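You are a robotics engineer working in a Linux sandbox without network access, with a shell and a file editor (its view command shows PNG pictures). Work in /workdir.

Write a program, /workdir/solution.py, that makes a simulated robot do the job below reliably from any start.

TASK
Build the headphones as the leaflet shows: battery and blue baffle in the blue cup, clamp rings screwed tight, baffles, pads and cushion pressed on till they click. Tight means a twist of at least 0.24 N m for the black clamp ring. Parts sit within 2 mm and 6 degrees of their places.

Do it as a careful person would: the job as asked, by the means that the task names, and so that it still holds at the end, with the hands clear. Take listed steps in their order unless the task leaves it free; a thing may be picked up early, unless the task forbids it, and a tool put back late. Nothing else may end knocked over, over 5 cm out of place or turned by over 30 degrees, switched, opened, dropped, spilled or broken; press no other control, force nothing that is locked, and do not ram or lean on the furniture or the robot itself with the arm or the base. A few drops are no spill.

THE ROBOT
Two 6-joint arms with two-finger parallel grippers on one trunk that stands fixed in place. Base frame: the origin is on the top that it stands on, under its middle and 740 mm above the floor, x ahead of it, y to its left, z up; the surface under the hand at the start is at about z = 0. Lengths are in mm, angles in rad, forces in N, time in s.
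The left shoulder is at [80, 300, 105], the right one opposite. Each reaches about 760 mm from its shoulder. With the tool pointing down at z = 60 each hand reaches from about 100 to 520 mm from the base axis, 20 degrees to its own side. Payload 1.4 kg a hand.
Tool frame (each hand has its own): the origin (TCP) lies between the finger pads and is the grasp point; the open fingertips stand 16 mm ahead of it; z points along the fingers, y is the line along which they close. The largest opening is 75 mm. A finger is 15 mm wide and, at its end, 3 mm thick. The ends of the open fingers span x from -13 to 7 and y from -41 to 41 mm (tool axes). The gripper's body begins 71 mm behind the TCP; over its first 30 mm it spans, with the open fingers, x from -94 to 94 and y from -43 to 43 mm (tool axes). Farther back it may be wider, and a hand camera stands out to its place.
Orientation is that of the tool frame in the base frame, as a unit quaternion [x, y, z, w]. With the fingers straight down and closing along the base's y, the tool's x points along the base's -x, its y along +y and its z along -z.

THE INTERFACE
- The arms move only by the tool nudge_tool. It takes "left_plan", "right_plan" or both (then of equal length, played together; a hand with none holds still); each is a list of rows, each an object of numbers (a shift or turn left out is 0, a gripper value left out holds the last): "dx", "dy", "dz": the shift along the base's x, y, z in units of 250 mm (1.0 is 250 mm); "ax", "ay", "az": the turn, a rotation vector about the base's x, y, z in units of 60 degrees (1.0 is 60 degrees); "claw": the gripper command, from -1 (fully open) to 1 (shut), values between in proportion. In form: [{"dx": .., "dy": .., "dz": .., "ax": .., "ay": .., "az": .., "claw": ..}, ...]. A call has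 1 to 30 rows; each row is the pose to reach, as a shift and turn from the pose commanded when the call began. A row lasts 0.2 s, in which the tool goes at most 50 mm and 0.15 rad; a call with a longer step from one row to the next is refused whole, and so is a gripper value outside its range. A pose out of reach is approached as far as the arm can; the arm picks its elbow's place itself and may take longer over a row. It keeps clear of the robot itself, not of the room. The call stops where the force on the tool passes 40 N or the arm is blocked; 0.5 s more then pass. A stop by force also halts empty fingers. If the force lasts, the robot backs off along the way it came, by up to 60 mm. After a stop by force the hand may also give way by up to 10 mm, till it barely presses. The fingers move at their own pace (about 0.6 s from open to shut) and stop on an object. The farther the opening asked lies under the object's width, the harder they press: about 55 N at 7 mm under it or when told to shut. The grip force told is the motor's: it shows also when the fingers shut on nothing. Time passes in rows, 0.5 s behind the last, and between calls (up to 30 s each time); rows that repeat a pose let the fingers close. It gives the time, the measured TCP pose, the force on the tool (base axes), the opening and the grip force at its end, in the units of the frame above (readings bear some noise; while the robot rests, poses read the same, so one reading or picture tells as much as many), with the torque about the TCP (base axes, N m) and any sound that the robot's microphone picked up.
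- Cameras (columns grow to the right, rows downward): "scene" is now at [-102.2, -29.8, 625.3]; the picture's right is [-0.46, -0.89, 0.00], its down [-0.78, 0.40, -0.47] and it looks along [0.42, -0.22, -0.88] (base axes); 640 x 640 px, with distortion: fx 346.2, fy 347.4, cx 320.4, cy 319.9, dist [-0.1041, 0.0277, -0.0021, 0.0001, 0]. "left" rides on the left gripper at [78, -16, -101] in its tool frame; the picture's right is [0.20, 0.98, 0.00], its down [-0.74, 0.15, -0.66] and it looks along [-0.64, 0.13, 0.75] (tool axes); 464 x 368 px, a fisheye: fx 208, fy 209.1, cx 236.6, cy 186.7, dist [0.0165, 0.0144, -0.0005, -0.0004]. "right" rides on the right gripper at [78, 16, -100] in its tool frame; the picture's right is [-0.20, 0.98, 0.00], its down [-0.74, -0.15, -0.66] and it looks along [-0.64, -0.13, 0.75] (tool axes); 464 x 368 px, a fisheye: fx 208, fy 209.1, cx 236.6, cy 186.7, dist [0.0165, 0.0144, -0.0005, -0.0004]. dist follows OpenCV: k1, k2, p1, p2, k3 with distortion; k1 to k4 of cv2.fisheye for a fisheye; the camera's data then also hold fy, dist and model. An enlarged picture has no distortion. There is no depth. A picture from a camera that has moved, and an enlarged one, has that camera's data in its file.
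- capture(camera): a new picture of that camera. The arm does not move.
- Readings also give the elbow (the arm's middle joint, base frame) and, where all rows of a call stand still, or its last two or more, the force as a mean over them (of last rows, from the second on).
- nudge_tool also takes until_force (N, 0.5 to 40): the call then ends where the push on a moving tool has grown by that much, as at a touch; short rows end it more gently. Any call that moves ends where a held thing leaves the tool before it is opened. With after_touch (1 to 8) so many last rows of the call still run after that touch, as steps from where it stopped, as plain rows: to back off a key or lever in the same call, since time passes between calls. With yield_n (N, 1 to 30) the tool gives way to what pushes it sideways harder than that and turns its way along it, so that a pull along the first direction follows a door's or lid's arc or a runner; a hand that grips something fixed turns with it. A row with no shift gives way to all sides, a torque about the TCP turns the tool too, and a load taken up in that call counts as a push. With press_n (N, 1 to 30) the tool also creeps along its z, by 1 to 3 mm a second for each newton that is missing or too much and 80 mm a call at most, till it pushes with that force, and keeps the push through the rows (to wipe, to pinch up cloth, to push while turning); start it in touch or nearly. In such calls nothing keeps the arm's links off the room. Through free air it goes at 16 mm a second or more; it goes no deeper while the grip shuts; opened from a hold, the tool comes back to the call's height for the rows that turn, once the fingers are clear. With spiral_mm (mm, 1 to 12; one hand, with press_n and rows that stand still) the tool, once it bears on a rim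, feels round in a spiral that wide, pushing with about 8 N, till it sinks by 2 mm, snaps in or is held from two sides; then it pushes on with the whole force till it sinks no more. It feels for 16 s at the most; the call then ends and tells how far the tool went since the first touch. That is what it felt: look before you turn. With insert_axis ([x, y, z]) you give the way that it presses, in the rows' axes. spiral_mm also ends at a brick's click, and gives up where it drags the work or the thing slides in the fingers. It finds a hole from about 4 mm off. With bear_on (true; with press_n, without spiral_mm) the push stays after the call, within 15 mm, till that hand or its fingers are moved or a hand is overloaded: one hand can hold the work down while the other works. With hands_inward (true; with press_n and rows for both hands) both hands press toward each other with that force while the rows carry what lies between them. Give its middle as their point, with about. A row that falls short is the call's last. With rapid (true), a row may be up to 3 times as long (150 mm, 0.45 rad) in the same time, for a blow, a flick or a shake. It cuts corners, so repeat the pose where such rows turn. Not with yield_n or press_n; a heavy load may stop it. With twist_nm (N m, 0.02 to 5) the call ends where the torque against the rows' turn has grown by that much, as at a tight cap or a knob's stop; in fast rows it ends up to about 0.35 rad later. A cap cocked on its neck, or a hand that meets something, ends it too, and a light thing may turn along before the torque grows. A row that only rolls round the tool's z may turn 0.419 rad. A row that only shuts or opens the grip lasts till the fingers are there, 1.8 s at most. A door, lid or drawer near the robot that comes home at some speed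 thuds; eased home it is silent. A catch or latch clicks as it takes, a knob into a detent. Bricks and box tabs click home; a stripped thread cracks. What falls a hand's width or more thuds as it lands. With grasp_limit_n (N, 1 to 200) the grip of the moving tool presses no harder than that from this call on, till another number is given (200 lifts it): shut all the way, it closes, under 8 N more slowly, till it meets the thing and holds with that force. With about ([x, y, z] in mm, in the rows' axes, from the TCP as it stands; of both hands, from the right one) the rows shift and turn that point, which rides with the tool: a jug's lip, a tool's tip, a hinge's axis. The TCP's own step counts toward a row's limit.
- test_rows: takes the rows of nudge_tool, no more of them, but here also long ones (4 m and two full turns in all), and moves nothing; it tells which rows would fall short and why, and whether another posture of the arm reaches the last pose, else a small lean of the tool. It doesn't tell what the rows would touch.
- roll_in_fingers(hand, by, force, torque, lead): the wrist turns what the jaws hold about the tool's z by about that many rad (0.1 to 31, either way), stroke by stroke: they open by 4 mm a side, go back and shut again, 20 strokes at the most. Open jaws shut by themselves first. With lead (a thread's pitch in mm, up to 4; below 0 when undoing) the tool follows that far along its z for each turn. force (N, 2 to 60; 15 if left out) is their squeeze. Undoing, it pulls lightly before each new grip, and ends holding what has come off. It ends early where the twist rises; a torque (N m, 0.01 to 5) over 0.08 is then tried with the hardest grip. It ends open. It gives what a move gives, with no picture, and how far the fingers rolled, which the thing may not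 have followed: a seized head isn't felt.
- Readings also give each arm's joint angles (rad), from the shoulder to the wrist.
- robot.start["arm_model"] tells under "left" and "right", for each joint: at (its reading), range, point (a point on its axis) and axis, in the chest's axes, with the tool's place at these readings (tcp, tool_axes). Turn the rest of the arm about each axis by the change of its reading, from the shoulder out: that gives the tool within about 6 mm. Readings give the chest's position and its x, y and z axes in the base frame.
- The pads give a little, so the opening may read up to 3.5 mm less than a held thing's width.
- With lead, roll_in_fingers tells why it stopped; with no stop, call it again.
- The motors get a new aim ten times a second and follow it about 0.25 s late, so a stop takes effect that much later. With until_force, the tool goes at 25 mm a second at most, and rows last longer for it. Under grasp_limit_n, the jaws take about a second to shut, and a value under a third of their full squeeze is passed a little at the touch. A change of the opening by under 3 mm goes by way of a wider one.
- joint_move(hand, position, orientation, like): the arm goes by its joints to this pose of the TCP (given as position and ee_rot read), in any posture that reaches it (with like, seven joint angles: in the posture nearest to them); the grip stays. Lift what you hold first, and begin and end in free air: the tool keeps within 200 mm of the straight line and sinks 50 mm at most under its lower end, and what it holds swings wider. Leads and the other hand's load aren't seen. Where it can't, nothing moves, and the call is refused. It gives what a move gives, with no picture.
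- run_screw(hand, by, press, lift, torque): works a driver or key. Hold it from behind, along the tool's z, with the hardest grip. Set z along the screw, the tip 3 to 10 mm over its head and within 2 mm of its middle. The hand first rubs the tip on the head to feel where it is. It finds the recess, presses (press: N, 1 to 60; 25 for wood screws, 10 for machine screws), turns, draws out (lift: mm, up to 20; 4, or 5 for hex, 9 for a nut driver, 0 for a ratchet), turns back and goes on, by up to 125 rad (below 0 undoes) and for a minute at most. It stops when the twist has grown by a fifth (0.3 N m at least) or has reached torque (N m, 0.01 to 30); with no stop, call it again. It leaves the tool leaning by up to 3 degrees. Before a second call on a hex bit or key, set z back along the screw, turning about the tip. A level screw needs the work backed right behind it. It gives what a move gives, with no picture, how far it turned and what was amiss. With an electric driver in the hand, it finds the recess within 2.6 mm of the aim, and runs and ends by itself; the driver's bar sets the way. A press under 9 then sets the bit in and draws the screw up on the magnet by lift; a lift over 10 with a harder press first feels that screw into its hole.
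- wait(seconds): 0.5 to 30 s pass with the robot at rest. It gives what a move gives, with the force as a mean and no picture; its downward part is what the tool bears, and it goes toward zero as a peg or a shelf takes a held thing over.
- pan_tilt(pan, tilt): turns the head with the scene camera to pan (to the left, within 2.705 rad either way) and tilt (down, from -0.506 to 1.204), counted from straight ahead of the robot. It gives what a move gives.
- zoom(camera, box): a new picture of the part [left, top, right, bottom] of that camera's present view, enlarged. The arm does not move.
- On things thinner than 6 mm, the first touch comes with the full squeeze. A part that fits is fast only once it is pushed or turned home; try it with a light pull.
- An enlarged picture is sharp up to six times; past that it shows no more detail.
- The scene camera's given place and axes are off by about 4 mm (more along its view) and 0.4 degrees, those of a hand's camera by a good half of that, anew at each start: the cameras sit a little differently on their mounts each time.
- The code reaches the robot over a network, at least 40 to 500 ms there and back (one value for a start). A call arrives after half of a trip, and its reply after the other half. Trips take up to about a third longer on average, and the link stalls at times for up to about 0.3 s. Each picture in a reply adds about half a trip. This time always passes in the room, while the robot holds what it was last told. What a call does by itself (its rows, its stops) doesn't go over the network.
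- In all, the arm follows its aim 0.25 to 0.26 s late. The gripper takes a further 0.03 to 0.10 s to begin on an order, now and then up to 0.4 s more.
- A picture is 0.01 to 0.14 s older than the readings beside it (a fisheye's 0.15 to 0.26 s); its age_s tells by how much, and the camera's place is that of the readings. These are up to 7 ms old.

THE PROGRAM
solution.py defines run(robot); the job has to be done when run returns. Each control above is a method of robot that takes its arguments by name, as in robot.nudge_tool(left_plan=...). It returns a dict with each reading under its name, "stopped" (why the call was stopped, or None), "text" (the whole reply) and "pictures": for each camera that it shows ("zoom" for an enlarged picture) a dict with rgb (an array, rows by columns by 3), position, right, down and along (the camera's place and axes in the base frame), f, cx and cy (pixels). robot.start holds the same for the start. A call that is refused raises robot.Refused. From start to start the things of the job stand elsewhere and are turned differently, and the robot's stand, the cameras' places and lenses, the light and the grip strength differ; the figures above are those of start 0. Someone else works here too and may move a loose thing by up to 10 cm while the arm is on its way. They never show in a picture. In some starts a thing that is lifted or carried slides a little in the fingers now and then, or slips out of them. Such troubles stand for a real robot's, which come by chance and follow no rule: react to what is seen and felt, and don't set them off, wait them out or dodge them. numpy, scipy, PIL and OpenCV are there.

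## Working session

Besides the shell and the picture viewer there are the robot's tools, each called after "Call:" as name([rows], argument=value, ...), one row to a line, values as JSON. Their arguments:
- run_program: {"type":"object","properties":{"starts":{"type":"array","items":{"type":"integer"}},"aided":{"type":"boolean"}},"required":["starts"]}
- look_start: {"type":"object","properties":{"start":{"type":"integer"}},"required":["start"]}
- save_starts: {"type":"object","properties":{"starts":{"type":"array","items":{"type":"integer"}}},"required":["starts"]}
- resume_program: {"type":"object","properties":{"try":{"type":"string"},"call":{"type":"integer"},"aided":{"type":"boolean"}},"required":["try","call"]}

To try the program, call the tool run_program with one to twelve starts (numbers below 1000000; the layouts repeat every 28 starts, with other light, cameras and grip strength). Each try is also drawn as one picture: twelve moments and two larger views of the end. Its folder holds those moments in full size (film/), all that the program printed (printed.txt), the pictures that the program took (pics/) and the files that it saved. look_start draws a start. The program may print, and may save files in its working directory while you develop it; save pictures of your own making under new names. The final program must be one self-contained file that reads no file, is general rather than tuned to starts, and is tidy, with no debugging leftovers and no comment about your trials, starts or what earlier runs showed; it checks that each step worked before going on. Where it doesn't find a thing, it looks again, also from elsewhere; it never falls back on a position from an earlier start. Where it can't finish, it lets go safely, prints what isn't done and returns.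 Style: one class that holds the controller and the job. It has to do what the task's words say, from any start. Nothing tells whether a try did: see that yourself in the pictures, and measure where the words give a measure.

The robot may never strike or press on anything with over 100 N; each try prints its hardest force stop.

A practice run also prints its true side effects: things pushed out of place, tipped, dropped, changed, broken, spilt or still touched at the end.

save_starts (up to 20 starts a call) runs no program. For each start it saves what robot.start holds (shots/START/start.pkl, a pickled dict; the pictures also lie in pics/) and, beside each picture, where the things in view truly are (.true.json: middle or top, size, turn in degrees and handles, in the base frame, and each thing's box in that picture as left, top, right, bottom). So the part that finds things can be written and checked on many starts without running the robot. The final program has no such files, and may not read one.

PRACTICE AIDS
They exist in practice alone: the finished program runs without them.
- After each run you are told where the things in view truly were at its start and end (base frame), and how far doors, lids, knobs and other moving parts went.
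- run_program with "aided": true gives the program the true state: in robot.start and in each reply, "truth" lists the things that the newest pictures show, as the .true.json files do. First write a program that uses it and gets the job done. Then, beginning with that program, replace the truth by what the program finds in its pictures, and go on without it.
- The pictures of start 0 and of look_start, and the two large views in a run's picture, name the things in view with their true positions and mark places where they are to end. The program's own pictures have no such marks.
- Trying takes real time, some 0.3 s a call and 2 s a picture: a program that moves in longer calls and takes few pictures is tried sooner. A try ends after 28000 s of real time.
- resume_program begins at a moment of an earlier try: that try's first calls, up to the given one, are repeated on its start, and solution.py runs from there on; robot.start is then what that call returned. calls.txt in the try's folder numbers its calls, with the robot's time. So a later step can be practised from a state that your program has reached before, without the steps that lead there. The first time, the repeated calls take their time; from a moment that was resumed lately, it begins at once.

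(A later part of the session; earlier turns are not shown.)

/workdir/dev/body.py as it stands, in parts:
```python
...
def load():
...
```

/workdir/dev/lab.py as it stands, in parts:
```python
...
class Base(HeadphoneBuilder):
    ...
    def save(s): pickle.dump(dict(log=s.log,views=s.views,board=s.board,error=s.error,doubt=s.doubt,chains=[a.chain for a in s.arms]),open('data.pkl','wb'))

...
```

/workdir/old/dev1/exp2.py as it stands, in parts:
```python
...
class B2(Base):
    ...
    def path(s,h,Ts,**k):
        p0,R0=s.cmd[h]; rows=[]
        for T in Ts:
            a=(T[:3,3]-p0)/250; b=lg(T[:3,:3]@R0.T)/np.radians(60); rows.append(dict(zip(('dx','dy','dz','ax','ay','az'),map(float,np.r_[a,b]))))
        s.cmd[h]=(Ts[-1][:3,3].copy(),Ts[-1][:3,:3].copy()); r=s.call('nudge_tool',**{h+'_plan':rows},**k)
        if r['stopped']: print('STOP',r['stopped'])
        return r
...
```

```bash
cd /workdir; cat src/10_math.py src/25_parts.py; ls runs/046_start189/pics | wc -l; ls runs/046_start189/pics | head -20; wc -l runs/046_start189/calls.txt; head -20 runs/046_start189/calls.txt
```

```text
"""Builds the headphones of the leaflet with two arms, guided by the head camera and the hand cameras.

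Every part is described by a few solids.  Fitting their outlines to a picture gives its pose.  The fixed cups
calibrate the arms, so all motion is planned in true poses.  Lengths are in mm, angles in rad.
"""
from itertools import product
from types import SimpleNamespace as Record

import cv2
import numpy as np
from numpy import pi
from numpy.linalg import inv, norm
from scipy.spatial.transform import Rotation


# ---------------------------------------------------------------- poses

def pose(shift=(0, 0, 0), turn=(0, 0, 0)):
    """4x4 pose from a shift and a rotation vector."""
    T = np.eye(4)
    T[:3, :3] = cv2.Rodrigues(np.array(turn, float))[0]
    T[:3, 3] = shift
    return T


def axes_pose(origin, axes):
    """4x4 pose from an origin and three nearly orthogonal axes."""
    u, _, v = np.linalg.svd(np.array(axes, float).T)
    T = pose(origin)
    T[:3, :3] = u @ v
    return T


def twist(T):
    """Shift and rotation vector of poses, as six numbers each."""
    sine = (T[..., [2, 0, 1], [1, 2, 0]] - T[..., [1, 2, 0], [2, 0, 1]]) / 2
    cosine = (T[..., 0, 0] + T[..., 1, 1] + T[..., 2, 2] - 1) / 2
    return np.concatenate([T[..., :3, 3], unit(sine) * np.arctan2(norm(sine, axis=-1), cosine)[..., None]], -1)


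def change(old, new):
    """Shift and turn, in the base's axes, that take one pose to another."""
    step = twist(new @ inv(old))
    step[..., :3] = new[..., :3, 3] - old[..., :3, 3]
    return step


def moved(T, step):
    """The pose after such a shift and turn."""
    return pose(T[:3, 3] + step[:3], step[3:]) @ pose(-T[:3, 3]) @ T


def yaw(angle):
    return pose(turn=(0, 0, angle))


def tilt(T):
    """Angle of the z axes of poses from upright."""
    return np.arccos(np.clip(T[..., 2, 2], -1, 1))


def carry(T, points):
    """Points moved by a pose (or by each of several poses)."""
    return points @ np.swapaxes(T[..., :3, :3], -1, -2) + (T[:3, 3] if T.ndim == 2 else T[..., None, :3, 3])


def unit(v):
    return v / (norm(v, axis=-1, keepdims=True) + 1e-12)


def dot(a, b):
    return (a * b).sum(-1)


def nearest(a, b):
    """Least distance between two sets of points (or between each pair of such sets)."""
    squares = dot(a, a)[..., None] + dot(b, b)[..., None, :] - 2 * a @ np.swapaxes(b, -1, -2)
    return np.sqrt(abs(squares.min((-1, -2))))


def grid(low, high):
    """Level points, 4 mm apart, between two corners."""
    return np.mgrid[low[0]:high[0]:4., low[1]:high[1]:4., 0:1].reshape(3, -1).T


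def spread(*sigmas):
    """Covariance of independent errors."""
    return np.diag(np.square(np.array(sigmas, float)))


# ---------------------------------------------------------------- the kit, the board and the hand

BROWN, GOLD, GREEN, ORANGE = (1, 0, -1), (.5, .5, -1), (-1, 1, 0), (1, .3, -1.3)
WHITE, BLACK, GREY = (.6, .6, .6), (-.6, -.6, -.6), (0, 0, 0)
TINT = {'blue': (-1, 0, 1), 'red': (1, -.5, -.5)}

# The places where parts go, from the middle of the headphone frame on top of the board.
PLACES = {'blue': pose((-70, 66, 0)), 'red': pose((-70, -66, 0)), 'band': pose((115.2, 0, 0))}
BOARD_TOP = 12
OVER = np.array([0, 0, 25.])                                # the point of a place that a camera is aimed at
ROUND = 24                                                  # the turns of a round part that are tried


def cup_shape(tint):
    return shape(hoop((37, 39.9), (21.6, 22.2), tint, TOP), hoop((37.1, 44), (3, 21.5), BLACK, None),
                 hoop((40, 41.9), (21, 30), BLACK, None), hoop((41.2, 41.9), (21, 31), BLACK, OUTER_TOP),
                 hoop((41.9, 43), (25, 31), WHITE, None), hoop((42, 46.05), (17, 25.6), WHITE, OUTER_TOP),
                 hoop((45, 46.1), (20, 23.6), tint, (1, 0, -1)), hoop(38, (0, 3.1), BLACK, None))


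def baffle_shape(tint):
    return shape(hoop((19, 40), (1.3, 3.2), tint, OUTER), hoop((20.45, 23.5), (2, 10.1), tint, TOP),
                 hoop((17.95, 21), (.1, 8), tint, (-1, 0, 0)))


def frame_shape(models):
    return shape(*[solid for place in PLACES for solid in shifted(models[place], PLACES[place][:3, 3])])


BARE = {'blue': cup_shape(TINT['blue']), 'red': cup_shape(TINT['red']),
        'band': shape(hoop((78.3, 82.1), (0, 27.8), WHITE, TOP, span=1.2, at=(-80.3, 0)))}
CLAMP = [hoop((17.5, 26.2), (40.2, 42.2), BLACK, (-1, 0, 0)), hoop(17.45, (38, 40.25), WHITE, None)]
POCKET = shape(*[block((x - .9, x + .9), (-20.3, 20.3), (3, 5.5), edges=None) for x in (-14.4, 14.4)],
               *[block((-15.3, 15.3), (y - .9, y + .9), (3, 5.5), edges=None) for y in (-19.4, 19.4)],
               *[hoop(2, (3, 18), edges=None, at=(x, y)) for x in (-18, 18) for y in (-18, 18)])
GROUND = shape(block((-168, 152), (-400, 400), (-12, 0), edges=None),
               *[hoop(22.5, (-12, 4), edges=None, at=(-50, y)) for y in (-288, 288)])
FIXTURES = shape(*[hoop((46, 62), (0, 22), edges=None, at=(-70, y)) for y in (-66, 66)],
                 *[block((-24, 62), (y - 12, y + 12), (0, 28), edges=None) for y in (-72, 72)],
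                 *[hoop(24, (0, 8), edges=None, at=(-130, y)) for y in (-280, 280)],
                 block((127, 134), (-336, -304), (0, 6), edges=None))
ROOM = shape(block((-900, 900), (-900, -600), (-12, 900), edges=None),
             block((-20, 900), (645, 900), (-12, 900), edges=None))
TRUNK = shape(*[block((34, 86), (y - 99, y + 99), (-99, 59), edges=None) for y in (-300, 300)],
              block((-150, 30), (-30, 30), (-9, 600), edges=None))
LEAFLET, LEAFLET_AT = shape(block((0, 99), (-214, 214), (0, 300), edges=None)), pose((173, 0, -12), (0, .47, 0))


def kind(model, colour, girth, seat, entry, grips, symmetry=ROUND, seat_yaw=0., play=1.7, clicks=False, leans=None,
         proud=0., least=.45):
    """colour: its logarithm against the board's, girth mm from the middle; seat: the height of its place over the
    board; entry: how far above that it meets the rim it has to pass; grips: (pose of the point between the
    fingertips, whose y they close along; width gripped); symmetry: in how many turns it is the same; play: how far
    aside it may sit; leans: the angles about its y at which it lies still, each with the angle at which to let it go
    so that it rights itself by a step; proud: how far it is screwed down; least: the score of a fit from which on it
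    is taken to be seen."""
    points = skin(model)
    low, high = points.min(0), points.max(0)
    return Record(model=model, colour=np.array(colour), girth=girth, seat=pose((0, 0, seat), (0, 0, seat_yaw)),
                  entry=entry, grips=grips, symmetry=symmetry, clicks=clicks, leans=leans or {0: 0}, skin=points,
                  middle=(low + high) / 2, radius=(high - low)[:2].max() / 2, slim=(high - low)[:2].min() / 2,
                  height=high[2], play=play, proud=proud, least=least)


def symmetries(kind, fineness=1):
    count = kind.symmetry * (fineness if kind.symmetry == ROUND else 1)
    return np.array([yaw(2 * pi * k / count) for k in range(count)])


def aligned(kind, T, other):
    """Of the poses in which a part is the same as in T, that nearest to another pose."""
    R, step = inv(T) @ other, 2 * pi / kind.symmetry
    angle = np.arctan2(R[1, 0] - R[0, 1], R[0, 0] + R[1, 1])
    return T @ yaw(angle if kind.symmetry == ROUND else round(angle / step) * step)


def nearest_lean(kind, T):
    """The lean of a part at rest that is nearest to a pose, and how near."""
    gap, lean = min((tilt(T @ pose(turn=(0, -lean, 0))), lean) for lean in kind.leans)
    return lean, gap


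def middle(part):
    return carry(part.pose, part.kind.middle)


def across(widths, height):
    """Grips through the middle of a part: along its y, then each a quarter turn on."""
    return [(pose((0, 0, height)) @ yaw(k * pi / 2), width) for k, width in enumerate(widths)]


def mid_arc(radius, height, side, width):
    """Grips from one side at the middle of the cushion's arc; anywhere else it would swing in the fingers."""
    return [(pose((radius - 80.3, 0, height), (0, side, 0)) @ yaw(turn), width) for turn in (pi / 2, -pi / 2)]


# The straight strokes of "LI-PO 3.7 V / 850 mAh" on the battery, whose shiny edges alone are no sure guide.
LETTERS = [(-168, 73, -169, 28), (-159, 22, -133, 21), (-115, 71, -115, 22), (-61, 22, -60, 69), (-52, 71, -34, 70),
           (-52, 41, -34, 42), (12, 71, 30, 71), (12, 21, 30, 22), (43, 54, 42, 36), (161, 71, 188, 70),
           (188, 64, 171, 26), (234, 69, 249, 26), (260, 28, 274, 71), (-117, -25, -99, -25), (-117, -75, -99, -76),
           (-67, -25, -42, -23), (-24, -38, -24, -62), (4, -38, 4, -62), (52, -40, 52, -75), (106, -44, 107, -77),
           (129, -75, 143, -32), (156, -32, 171, -75), (194, -24, 194, -77), (223, -46, 224, -77)]
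ARC = dict(span=.584, at=(-80.3, 0))
KINDS = {
    'battery': kind(shape(block((-17.88, 17.95), (-12.96, 12.96), (.3, 8.5), rho=1.1),
                          block((-17.9, -12.74), (-12.98, 12.98), (.28, 8.52), ORANGE, None, 1.1),
                          block((-17, -12.74), (-12, 12), (8, 8.53), ORANGE, OUTER_TOP),
                          pitch=1.2, label=stroke_samples(LETTERS, 8.6)),
                    (.58, .57, .56), 6, 3.1, 2.4, across((26, 36, 26, 36), 5), 1, -pi / 2, 1.1),
    'module': kind(shape(block((-18, 18), (-13.05, 13.05), (0, 2.4), GREEN, rho=1.1),
                         block((-12, 12), (-12, 12), (1.4, 9.2), GOLD, rho=1.1)),
                   (.36, .18, -.57), 7, 3.1, 2.4, across((24, 24), 5.2), 2, -pi / 2, 1.1),
    'felt': kind(shape(hoop(22, (0, 7.8), GOLD, rho=1.1), hoop(22.01, (5, 6.7), GOLD, OUTER_TOP)),
                 (.58, .5, .19), 12, 12.1, 6, across([44], 3), play=1.4),
    'blue baffle': kind(baffle_shape(TINT['blue']), (-.5, -.11, .34), 26, 22.2, 9, across([47], 4.8), clicks=True),
    'red baffle': kind(baffle_shape(TINT['red']), (.4, -.6, -.72), 26, 22.2, 9, across([47], 4.8), clicks=True),
    'driver': kind(shape(hoop(18.25, (9, 14.3), GOLD, TOP), hoop((18.35, 19.4), (9, 15.45), GREY, INNER_TOP, .2),
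                         hoop((18.27, 20), (6.3, 14), GREY, None), hoop(15, (0, 9), GOLD, None)),
                   (.27, .01, -.85), 10, 23.6, 3, across([40], 11)),
    'grille': kind(shape(hoop(22.1, (0, 5.3))), (.37, .34, .27), 12, 34.9, 5, across([45], 0) + across([45], 1.3)),
    'ring': kind(shape(hoop((24, 26.8), (0, 14.2), edges=(1, 0, -1)), hoop((17.5, 26.2), (14, 15.1), edges=TOP)),
                 (-.9, -.9, -.93), 22, 27.1, 13, across([54], 5), play=2.5, proud=3.4),
    'pad': kind(shape(hoop((29.2, 47.15), (5.8, 29.7), BROWN, rho=7.6), hoop((38, 45.7), (7.7, 16), BROWN, None),
                      hoop((43.5, 45.8), (0, 7.7), edges=OUTER)),
                (.12, -.28, -.61), 38, 26, 7, [(pose((0, y, 18.5)), 19) for y in (38.2, -38.2)], clicks=True),
    'cushion': kind(shape(hoop((67.3, 78.2), (0, 30.5), BROWN, rho=2.6, **ARC),
                          hoop((83.5, 86.5), (7.9, 31), BROWN, rho=1.2, **ARC),
                          hoop((76.5, 86.45), (28.3, 31), BROWN, rho=1.1, **ARC)),
                    (.01, -.38, -.73), 7, 0, 20, mid_arc(76.9, 19, 0, 20) + mid_arc(76.9, 18, pi, 20)
                    + mid_arc(73.1, 15.5, -pi / 2, 31) + mid_arc(71.5, 15.5, pi / 2, 31),
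                    1, clicks=True, leans={0: 0, .73: 0, pi / 2: .96, -pi / 2: -.5, pi: 2.2}, least=.35),
}

CUP = Record(colour=np.full(3, -1.2), girth=27, radius=52)
TABLE = np.array([.45, .42, .33])                           # its colour against the board's

STEPS = [('battery', 'blue'), ('module', 'red'), ('felt', 'red'), ('felt', 'blue'), ('blue baffle', 'blue'),
         ('red baffle', 'red'), ('driver', 'red'), ('driver', 'blue'), ('grille', 'blue'), ('grille', 'red'),
         ('ring', 'red'), ('screw', 'red'), ('ring', 'blue'), ('screw', 'blue'), ('pad', 'blue'), ('pad', 'red'),
         ('cushion', 'band')]
RUN_TWIST, PROOF_TWIST = .4, .35                            # N m; both well over the 0.24 that is tight

TIP = np.array([.5, 0, 16])                                 # the middle between the fingertips, in tool axes
RISE = 40                                                   # from how far above a grip is approached
HOPELESS = 100
SKEWS = (0, 0), (-.25, 0), (.25, 0), (0, -11), (0, 11)      # cants of the open fingers, and shifts to one side
DETOURS = sorted(product((0, 50, 100, 160, -80, -160), (0, 70, 140, -40), (0, -110, 110)), key=norm)
HAND_BODY = np.array([*product((-90, -40, 15), (-43, 0, 43), (-71, -100)), *product((62, 96), (-28, 28), (-85, -148)),
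                      *product((-74, -14), (-30, 30), (-150, -200, -260))], float)
# The open right hand as balls: x, y, z, radius, and how far each moves in y while the fingers shut.
HAND_BALLS = np.array([(-1, 37, -4, 21, -37), (1, -39, -1, 17, 37), (-37, 45, -43, 24, -19), (4, 61, -53, 13, -19),
                       (-3, -55, -53, 21, 19), (-82, 60, -67, 18, 0), (-75, -53, -68, 26, 0), (-31, -13, -97, 52, 0),
                       (67, 17, -114, 27, 0), (85, 19, -135, 27, 0)], float)
TIP_OUTLINE = np.array([(5.9, 6, -1.3), (5.95, 2.9, 15.7), (5.95, 0, 15.7), (-4.85, 0, 15.7), (-16.5, 0, 2.7)])


def claw(opening):
    return float(1 - np.clip(opening, 0, 75) / 37.5)


def grip_pose(grip, pitch):
    """Pose of the tool at a grip, leaning by pitch about the closing line.  The fingers' lowest corner is at the
    grip's height, and near its middle."""
    aside = np.clip(8 * pitch, -3, 3)
    return grip @ pose((0, 0, (5.5 - abs(aside)) * abs(np.sin(pitch))), (0, pi - pitch, 0)) @ pose(-TIP - [aside, 0, 0])


def backed_off(T, distance):
    """Tool poses moved up, square to the closing line."""
    T = T.copy()
    T[..., :3, 3] += distance * unit([0, 0, 1] - T[..., :3, 1] * T[..., 2:3, 1])
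    return T


def finger_section(h):
    """A finger's range in x, and its thickness, h above its tip."""
    return -5 - .88 * h, 6 + .12 * h, np.maximum(3 + .18 * h, .5 * h - 2.5)


def hand_distance(points, opening):
    """About the distance of points, given in tool axes, from the fingers and the gripper's body."""
    x, y, h = points[..., 0], abs(points[..., 1]) - opening / 2, TIP[2] - points[..., 2]
    back, front, thickness = finger_section(h)
    fingers = np.max([(back - x) * .75, x - front, -y, y - thickness, -h], 0)
    return np.minimum(fingers, np.maximum(75 - h, x - 15))


def hand_points(opening):
    """Points on the fingers, the gripper's body, the camera and the wrist, in tool axes."""
    points = list(product((-90, -40, 15), (-opening / 2 - 25, opening / 2 + 25), [-60]))
    points += product([-92], (-28, -14, 14, 28), [-71])
    for h in 0, 3, 7, 12, 18, 26, 36, 50, 63:
        back, front, thickness = finger_section(h)
        points += [(x, side * (opening / 2 + y), TIP[2] - h) for x in np.linspace(back, front, 3 + h // 8)
                   for y in (0, thickness) for side in (1, -1)]
    return np.vstack([points, HAND_BODY])


def tip_outline(opening):
    """Outline rows of both fingertips, in tool axes."""
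    rows = []
    for side in 1, -1:
        corners = (TIP_OUTLINE + [0, opening / 2, 0]) * [1, side, 1]
        for a, b, count in zip(corners[:-1], corners[1:], (14, 3, 8, 12)):
            rows += [np.r_[p, unit(a - b) * side, unit(np.array(BLACK))] for p in np.linspace(a, b, count + 2)[1:-1]]
    return np.array(rows)


448
000_left.json
000_left.png
000_right.json
000_right.png
000_scene.json
000_scene.png
004_scene.json
004_scene.png
005_zoom.json
005_zoom.png
012_scene.json
012_scene.png
013_zoom.json
013_zoom.png
017_zoom.json
017_zoom.png
018_left.json
018_left.png
019_zoom.json
019_zoom.png
876 runs/046_start189/calls.txt
1 0.8 s joint_move
2 1.6 s joint_move
3 2.8 s pan_tilt
4 2.9 s capture
5 3.1 s zoom
6 3.8 s test_rows
7 5.6 s nudge_tool
8 5.7 s test_rows
9 10.3 s nudge_tool
10 11.5 s pan_tilt
11 11.6 s capture
12 11.7 s zoom
13 12.1 s test_rows
14 16.9 s nudge_tool
15 17.0 s zoom
16 17.1 s capture
17 21.6 s zoom
18 21.9 s zoom
19 22.4 s test_rows
20 25.6 s nudge_tool
```

```bash
cd /workdir; python3 - <<'E'
from PIL import Image
import glob
fs=sorted(glob.glob('runs/046_start189/film/*.png'))
for f in fs: print(f, Image.open(f).size)
print(sorted(glob.glob('runs/046_start189/pics/*_scene.png')))
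print(Image.open('runs/046_start189/film.png').size)
E
```

```text
runs/046_start189/film/00_0s.png (640, 400)
runs/046_start189/film/01_45s.png (640, 400)
runs/046_start189/film/02_87s.png (640, 400)
runs/046_start189/film/03_148s.png (640, 400)
runs/046_start189/film/04_214s.png (640, 400)
runs/046_start189/film/05_355s.png (640, 400)
runs/046_start189/film/06_496s.png (640, 400)
runs/046_start189/film/07_736s.png (640, 400)
runs/046_start189/film/08_861s.png (640, 400)
runs/046_start189/film/09_1061s.png (640, 400)
runs/046_start189/film/10_1240s.png (640, 400)
runs/046_start189/film/11_1525s.png (640, 400)
['runs/046_start189/pics/000_scene.png', 'runs/046_start189/pics/004_scene.png', 'runs/046_start189/pics/012_scene.png', 'runs/046_start189/pics/061_scene.png']
(1280, 1000)
```

View /workdir/runs/046_start189/film/11_1525s.png

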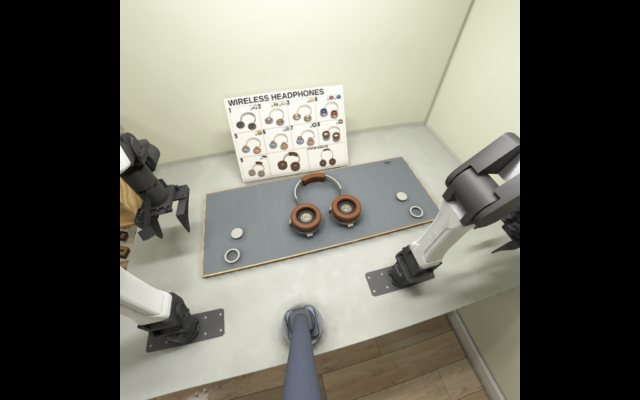

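```bash
cd /workdir; python3 - <<'E'
from PIL import Image
import glob, numpy as np, cv2
fs=sorted(glob.glob('runs/046_start189/film/*.png'))
ims=[np.array(Image.open(f).convert('RGB')) for f in fs]
tiles=[cv2.resize(im[140:290,190:450],None,fx=2.4,fy=2.4,interpolation=cv2.INTER_CUBIC) for im in ims[3:]]
rows=[np.hstack(tiles[i:i+3]) for i in range(0,9,3)]
Image.fromarray(np.vstack(rows)).save('/tmp/a.png')
# corner tracking
g=[cv2.cvtColor(im,cv2.COLOR_RGB2GRAY) for im in ims]
pts=np.array([[203,276],[206,194],[402,157],[232,255],[237,233],[401,196],[416,211],[241,181],[349,165]],np.float32).reshape(-1,1,2)
for k in range(2,12):
    p,st,err=cv2.calcOpticalFlowPyrLK(g[11],g[k],pts,None,winSize=(13,13),maxLevel=1)
    print(fs[k][-12:],np.round((p-pts).reshape(-1,2),1).tolist())
E
```

```text
m/02_87s.png [[-3.9000000953674316, 7.099999904632568], [-0.20000000298023224, 0.20000000298023224], [0.800000011920929, 1.7000000476837158], [-1.5, 0.699999988079071], [-0.6000000238418579, 0.699999988079071], [0.30000001192092896, 2.299999952316284], [0.5, 2.5], [0.0, 0.30000001192092896], [0.20000000298023224, 1.0]]
/03_148s.png [[-3.700000047683716, 7.800000190734863], [-0.20000000298023224, 0.20000000298023224], [0.800000011920929, 1.7999999523162842], [-1.600000023841858, 0.699999988079071], [-1.7999999523162842, 1.0], [0.4000000059604645, 2.4000000953674316], [0.6000000238418579, 2.5], [-1.7000000476837158, -5.900000095367432], [-0.5, -20.899999618530273]]
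/04_214s.png [[-3.799999952316284, 7.099999904632568], [-0.30000001192092896, 0.10000000149011612], [0.699999988079071, 1.5], [-1.600000023841858, 0.6000000238418579], [-0.699999988079071, 0.699999988079071], [-0.5, 1.7000000476837158], [-3.5, -13.600000381469727], [-0.10000000149011612, 0.30000001192092896], [0.30000001192092896, 0.699999988079071]]
/05_355s.png [[-2.700000047683716, 6.5], [-0.0, 0.10000000149011612], [20.799999237060547, -19.5], [0.0, 0.10000000149011612], [0.30000001192092896, 0.20000000298023224], [-18.899999618530273, -0.699999988079071], [-16.600000381469727, -27.5], [-0.10000000149011612, 0.10000000149011612], [0.20000000298023224, 0.20000000298023224]]
/06_496s.png [[-2.700000047683716, 6.5], [-0.10000000149011612, 0.10000000149011612], [-27.399999618530273, -38.599998474121094], [0.0, 0.0], [0.20000000298023224, 0.20000000298023224], [-7.5, -3.9000000953674316], [0.10000000149011612, -0.0], [-0.10000000149011612, 0.10000000149011612], [6.800000190734863, -41.70000076293945]]
/07_736s.png [[-56.400001525878906, 78.19999694824219], [-218.6999969482422, -180.8000030517578], [0.0, -0.0], [0.0, 0.10000000149011612], [-0.10000000149011612, 0.0], [-0.4000000059604645, 0.20000000298023224], [0.20000000298023224, 0.0], [-0.4000000059604645, 0.10000000149011612], [0.10000000149011612, 0.10000000149011612]]
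/08_861s.png [[-2.700000047683716, 6.5], [-0.10000000149011612, 0.10000000149011612], [16.899999618530273, -40.70000076293945], [0.0, 0.10000000149011612], [0.10000000149011612, 0.0], [-13.800000190734863, 7.0], [-24.200000762939453, -67.5], [-0.10000000149011612, 0.10000000149011612], [13.699999809265137, -21.299999237060547]]
09_1061s.png [[0.5, -0.20000000298023224], [-0.0, 0.10000000149011612], [-5.199999809265137, -33.400001525878906], [0.10000000149011612, 0.10000000149011612], [-0.0, 0.0], [-29.399999618530273, 0.8999999761581421], [-34.0, -52.5], [-0.20000000298023224, 0.10000000149011612], [9.699999809265137, -6.900000095367432]]
10_1240s.png [[0.5, -0.20000000298023224], [0.0, 0.10000000149011612], [0.0, -0.0], [0.0, 0.10000000149011612], [0.10000000149011612, -0.0], [-0.10000000149011612, 0.10000000149011612], [0.10000000149011612, 0.0], [-0.10000000149011612, 0.10000000149011612], [0.20000000298023224, 0.20000000298023224]]
11_1525s.png [[0.0, 0.0], [0.0, 0.0], [0.0, 0.0], [0.0, 0.0], [0.0, 0.0], [0.0, 0.0], [0.0, 0.0], [0.0, 0.0], [0.0, 0.0]]
```

View /tmp/a.png

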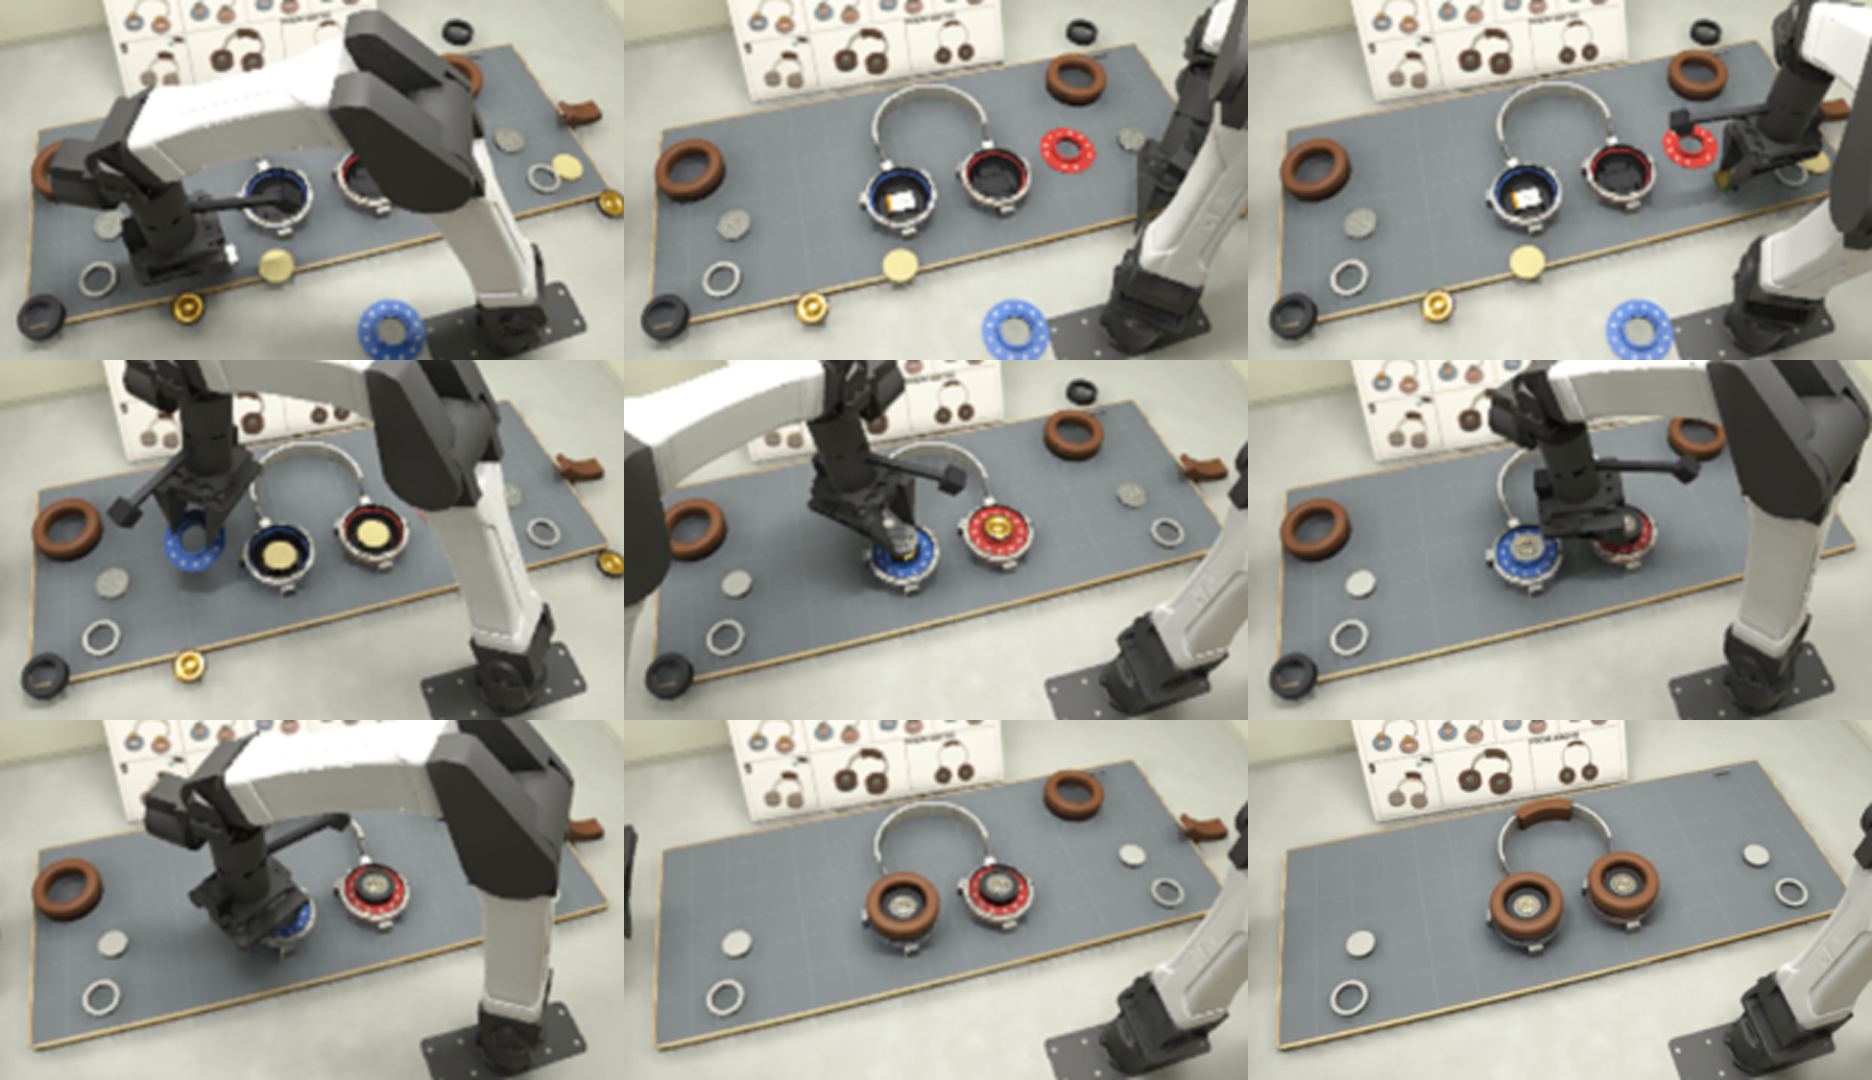

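```bash
cd /workdir; awk '$2>205 && $2<360' runs/046_start189/calls.txt | awk '{printf "%s:%s:%s  ", $1,$2,substr($4,1,5)} END{print ""}'; cat runs/046_start189/pics/000_right.json; python3 - <<'E'
import json,glob,os
for f in sorted(glob.glob('/workdir/runs/046_start189/pics/*.json')):
    n=int(os.path.basename(f)[:3])
    if 105<n<235:
        d=json.load(open(f)); print(os.path.basename(f), [round(x) for x in d['position']], [round(x,2) for x in d['along']], round(d['f']))
E
```

```text
109:205.1:nudge  110:205.2:zoom  111:207.3:nudge  112:208.3:nudge  113:209.3:nudge  114:210.3:nudge  115:212.0:nudge  116:213.6:nudge  117:214.6:joint  118:217.8:nudge  119:217.8:test_  120:219.0:nudge  121:219.1:zoom  122:230.4:nudge  123:230.5:test_  124:231.7:nudge  125:231.7:zoom  126:233.7:nudge  127:233.7:zoom  128:236.2:nudge  129:237.2:nudge  130:238.2:nudge  131:239.4:nudge  132:240.8:nudge  133:242.3:nudge  134:243.1:joint  135:245.7:test_  136:246.9:nudge  137:247.0:zoom  138:263.8:nudge  139:263.9:test_  140:265.1:nudge  141:265.1:zoom  142:267.0:nudge  143:267.0:zoom  144:269.6:nudge  145:270.6:nudge  146:271.6:nudge  147:272.7:nudge  148:274.3:nudge  149:274.4:zoom  150:274.6:test_  151:276.6:nudge  152:277.6:nudge  153:279.2:nudge  154:280.0:joint  155:281.1:nudge  156:281.2:test_  157:283.7:nudge  158:283.7:zoom  159:284.8:captu  160:286.2:nudge  161:287.8:nudge  162:288.6:joint  163:303.3:nudge  164:303.4:test_  165:306.0:nudge  166:306.1:zoom  167:319.4:nudge  168:319.5:test_  169:320.9:nudge  170:321.0:zoom  171:322.9:nudge  172:322.9:zoom  173:325.5:nudge  174:326.5:nudge  175:327.5:nudge  176:328.6:nudge  177:330.2:nudge  178:330.3:zoom  179:330.6:test_  180:333.7:nudge  181:333.8:zoom  182:336.3:nudge  183:337.5:nudge  184:338.7:nudge  185:339.7:nudge  186:340.7:nudge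  187:342.9:nudge  188:344.1:nudge  189:345.2:nudge  190:345.3:test_  191:347.7:nudge  192:347.8:zoom  193:349.5:nudge  194:349.5:zoom  195:351.2:nudge  196:352.2:nudge  197:353.2:nudge  198:354.8:nudge  199:354.9:zoom  200:355.1:test_  
{"position": [96.2, -519.0, 220.8], "right": [0.206, 0.9784, -0.0114], "down": [0.741, -0.1485, 0.6549], "along": [0.6392, -0.1434, -0.7556], "f": 208.0, "cx": 236.6, "cy": 186.7, "fy": 209.1, "dist": [0.0165, 0.0144, -0.0005, -0.0004], "model": "fisheye", "age_s": 0.176}107_zoom.json [272, -148, 146] [0.12, 0.65, -0.75] 457
109_zoom.json [271, -148, 138] [0.13, 0.65, -0.75] 436
113_zoom.json [271, -147, 138] [0.13, 0.65, -0.75] 436
119_zoom.json [271, -148, 175] [0.13, 0.65, -0.75] 543
120_zoom.json [271, -148, 175] [0.13, 0.65, -0.75] 1280
127_zoom.json [152, -365, 189] [0.01, -0.17, -0.99] 1032
132_zoom.json [148, -344, 190] [-0.0, -0.16, -0.99] 1049
134_zoom.json [150, -343, 160] [-0.0, -0.15, -0.99] 877
146_zoom.json [151, -342, 188] [0.01, -0.16, -0.99] 1019
151_zoom.json [152, -341, 189] [0.01, -0.17, -0.99] 1046
153_zoom.json [151, -342, 160] [0.0, -0.16, -0.99] 866
164_zoom.json [152, -341, 189] [0.01, -0.17, -0.99] 1031
169_zoom.json [154, -337, 189] [0.0, -0.16, -0.99] 1046
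171_zoom.json [153, -338, 159] [-0.0, -0.15, -0.99] 868
177_zoom.json [153, -340, 156] [-0.03, -0.2, -0.98] 1093
187_zoom.json [143, -266, 170] [0.29, -0.62, -0.72] 931
188_right.json [143, -266, 170] [0.29, -0.62, -0.72] 208
196_zoom.json [143, -338, 188] [0.07, -0.24, -0.97] 1027
201_zoom.json [155, -338, 188] [0.01, -0.16, -0.99] 1034
203_zoom.json [153, -337, 159] [0.0, -0.16, -0.99] 867
209_zoom.json [153, -338, 173] [-0.0, -0.16, -0.99] 1118
212_zoom.json [262, -339, 184] [-0.13, -0.07, -0.99] 1133
224_zoom.json [258, -259, 174] [-0.12, -0.64, -0.76] 946
226_zoom.json [262, -263, 148] [-0.13, -0.63, -0.77] 817
232_zoom.json [261, -263, 157] [-0.12, -0.63, -0.77] 1067
```

```bash
cd /workdir; python3 - <<'E'
from PIL import Image, ImageDraw
import glob, numpy as np
ns=[127,132,134,146,151,153,164,169,171,177,187,196,201,203,209,212]
W=380
out=Image.new('RGB',(W*4,W*4))
for k,n in enumerate(ns):
    im=Image.open(f'runs/046_start189/pics/{n:03d}_zoom.png').convert('RGB').resize((W,W))
    ImageDraw.Draw(im).text((5,5),str(n),fill=(255,0,0))
    out.paste(im,((k%4)*W,(k//4)*W))
out.save('/tmp/a.png')
E
cat shots/21/pics/000_scene.true.json | python3 -c "
import json,sys
d=json.load(sys.stdin)
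for t in (d if isinstance(d,list) else d.get('things',d)): print(str(t)[:200])"
```

```text
{'name': 'pouch battery', 'centre': [228.0, 15.0, 17.0], 'size': [36.0, 26.0, 9.0], 'yaw': -86.0, 'tilt': 0, 'foot_top_z': [12.0, 21.0], 'box': [255, 377, 273, 393]}
{'name': 'radio module', 'centre': [136.0, -364.0, 5.0], 'size': [36.0, 26.0, 9.0], 'yaw': -129.0, 'tilt': 0, 'foot_top_z': [0.0, 9.0]}
{'name': 'felt disc', 'centre': [200.0, -49.0, 16.0], 'size': [44.0, 43.0, 8.0], 'yaw': -65.0, 'tilt': 0, 'foot_top_z': [12.0, 20.0], 'box': [285, 379, 304, 398]}
{'name': 'gold driver', 'centre': [174.0, 66.0, 10.0], 'size': [40.0, 40.0, 16.0], 'yaw': 75.0, 'tilt': 10, 'foot_top_z': [-3.0, 22.0], 'box': [237, 404, 256, 424]}
{'name': 'steel grille', 'centre': [308.0, 153.0, 19.0], 'size': [45.0, 45.0, 6.0], 'yaw': -90.0, 'tilt': 0, 'foot_top_z': [16.0, 22.0], 'box': [191, 360, 211, 379]}
{'name': 'felt disc', 'centre': [243.0, -485.0, 16.0], 'size': [44.0, 43.0, 8.0], 'yaw': 119.0, 'tilt': 0, 'foot_top_z': [12.0, 20.0], 'box': [443, 320, 461, 335]}
{'name': 'gold driver', 'centre': [173.0, -518.0, 10.0], 'size': [40.0, 40.0, 16.0], 'yaw': -67.0, 'tilt': 10, 'foot_top_z': [-3.0, 23.0]}
{'name': 'steel grille', 'centre': [308.0, -423.0, 19.0], 'size': [45.0, 45.0, 6.0], 'yaw': -90.0, 'tilt': 0, 'foot_top_z': [16.0, 22.0], 'box': [412, 307, 429, 321]}
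{'name': 'blue baffle', 'centre': [90.0, -165.0, 6.0], 'size': [80.0, 80.0, 11.0], 'yaw': 91.0, 'tilt': 0, 'foot_top_z': [0.0, 11.0], 'box': [341, 403, 379, 440]}
{'name': 'black clamp ring', 'centre': [199.0, 240.0, 20.0], 'size': [54.0, 53.0, 15.0], 'yaw': -78.0, 'tilt': 0, 'foot_top_z': [12.0, 27.0], 'box': [149, 409, 179, 437]}
{'name': 'brown ear pad', 'centre': [408.0, 210.0, 27.0], 'size': [95.0, 93.0, 29.0], 'yaw': 157.0, 'tilt': 0, 'foot_top_z': [12.0, 41.0], 'box': [154, 321, 195, 358]}
{'name': 'red baffle', 'centre': [318.0, -323.0, 18.0], 'size': [80.0, 80.0, 11.0], 'yaw': -90.0, 'tilt': 0, 'foot_top_z': [12.0, 23.0], 'box': [369, 308, 399, 333]}
{'name': 'black clamp ring', 'centre': [560.0, -454.0, 8.0], 'size': [54.0, 53.0, 15.0], 'yaw': -169.0, 'tilt': 0, 'foot_top_z': [0.0, 15.0], 'box': [381, 248, 398, 262]}
{'name': 'brown ear pad', 'centre': [438.0, -385.0, 27.0], 'size': [95.0, 93.0, 29.0], 'yaw': 145.0, 'tilt': 0, 'foot_top_z': [12.0, 41.0], 'box': [371, 266, 405, 296]}
{'name': 'headband cushion', 'centre': [329.0, -554.0, 20.0], 'size': [96.0, 31.0, 31.0], 'yaw': 96.0, 'tilt': 92, 'foot_top_z': [-11.0, 51.0], 'box': [445, 289, 469, 305]}
{'name': 'headphone frame', 'centre': [358.0, -135.0, 28.0], 'size': [224.0, 232.0, 31.0], 'yaw': -90.0, 'tilt': 0, 'foot_top_z': [12.0, 43.0], 'box': [274, 287, 365, 368]}
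```

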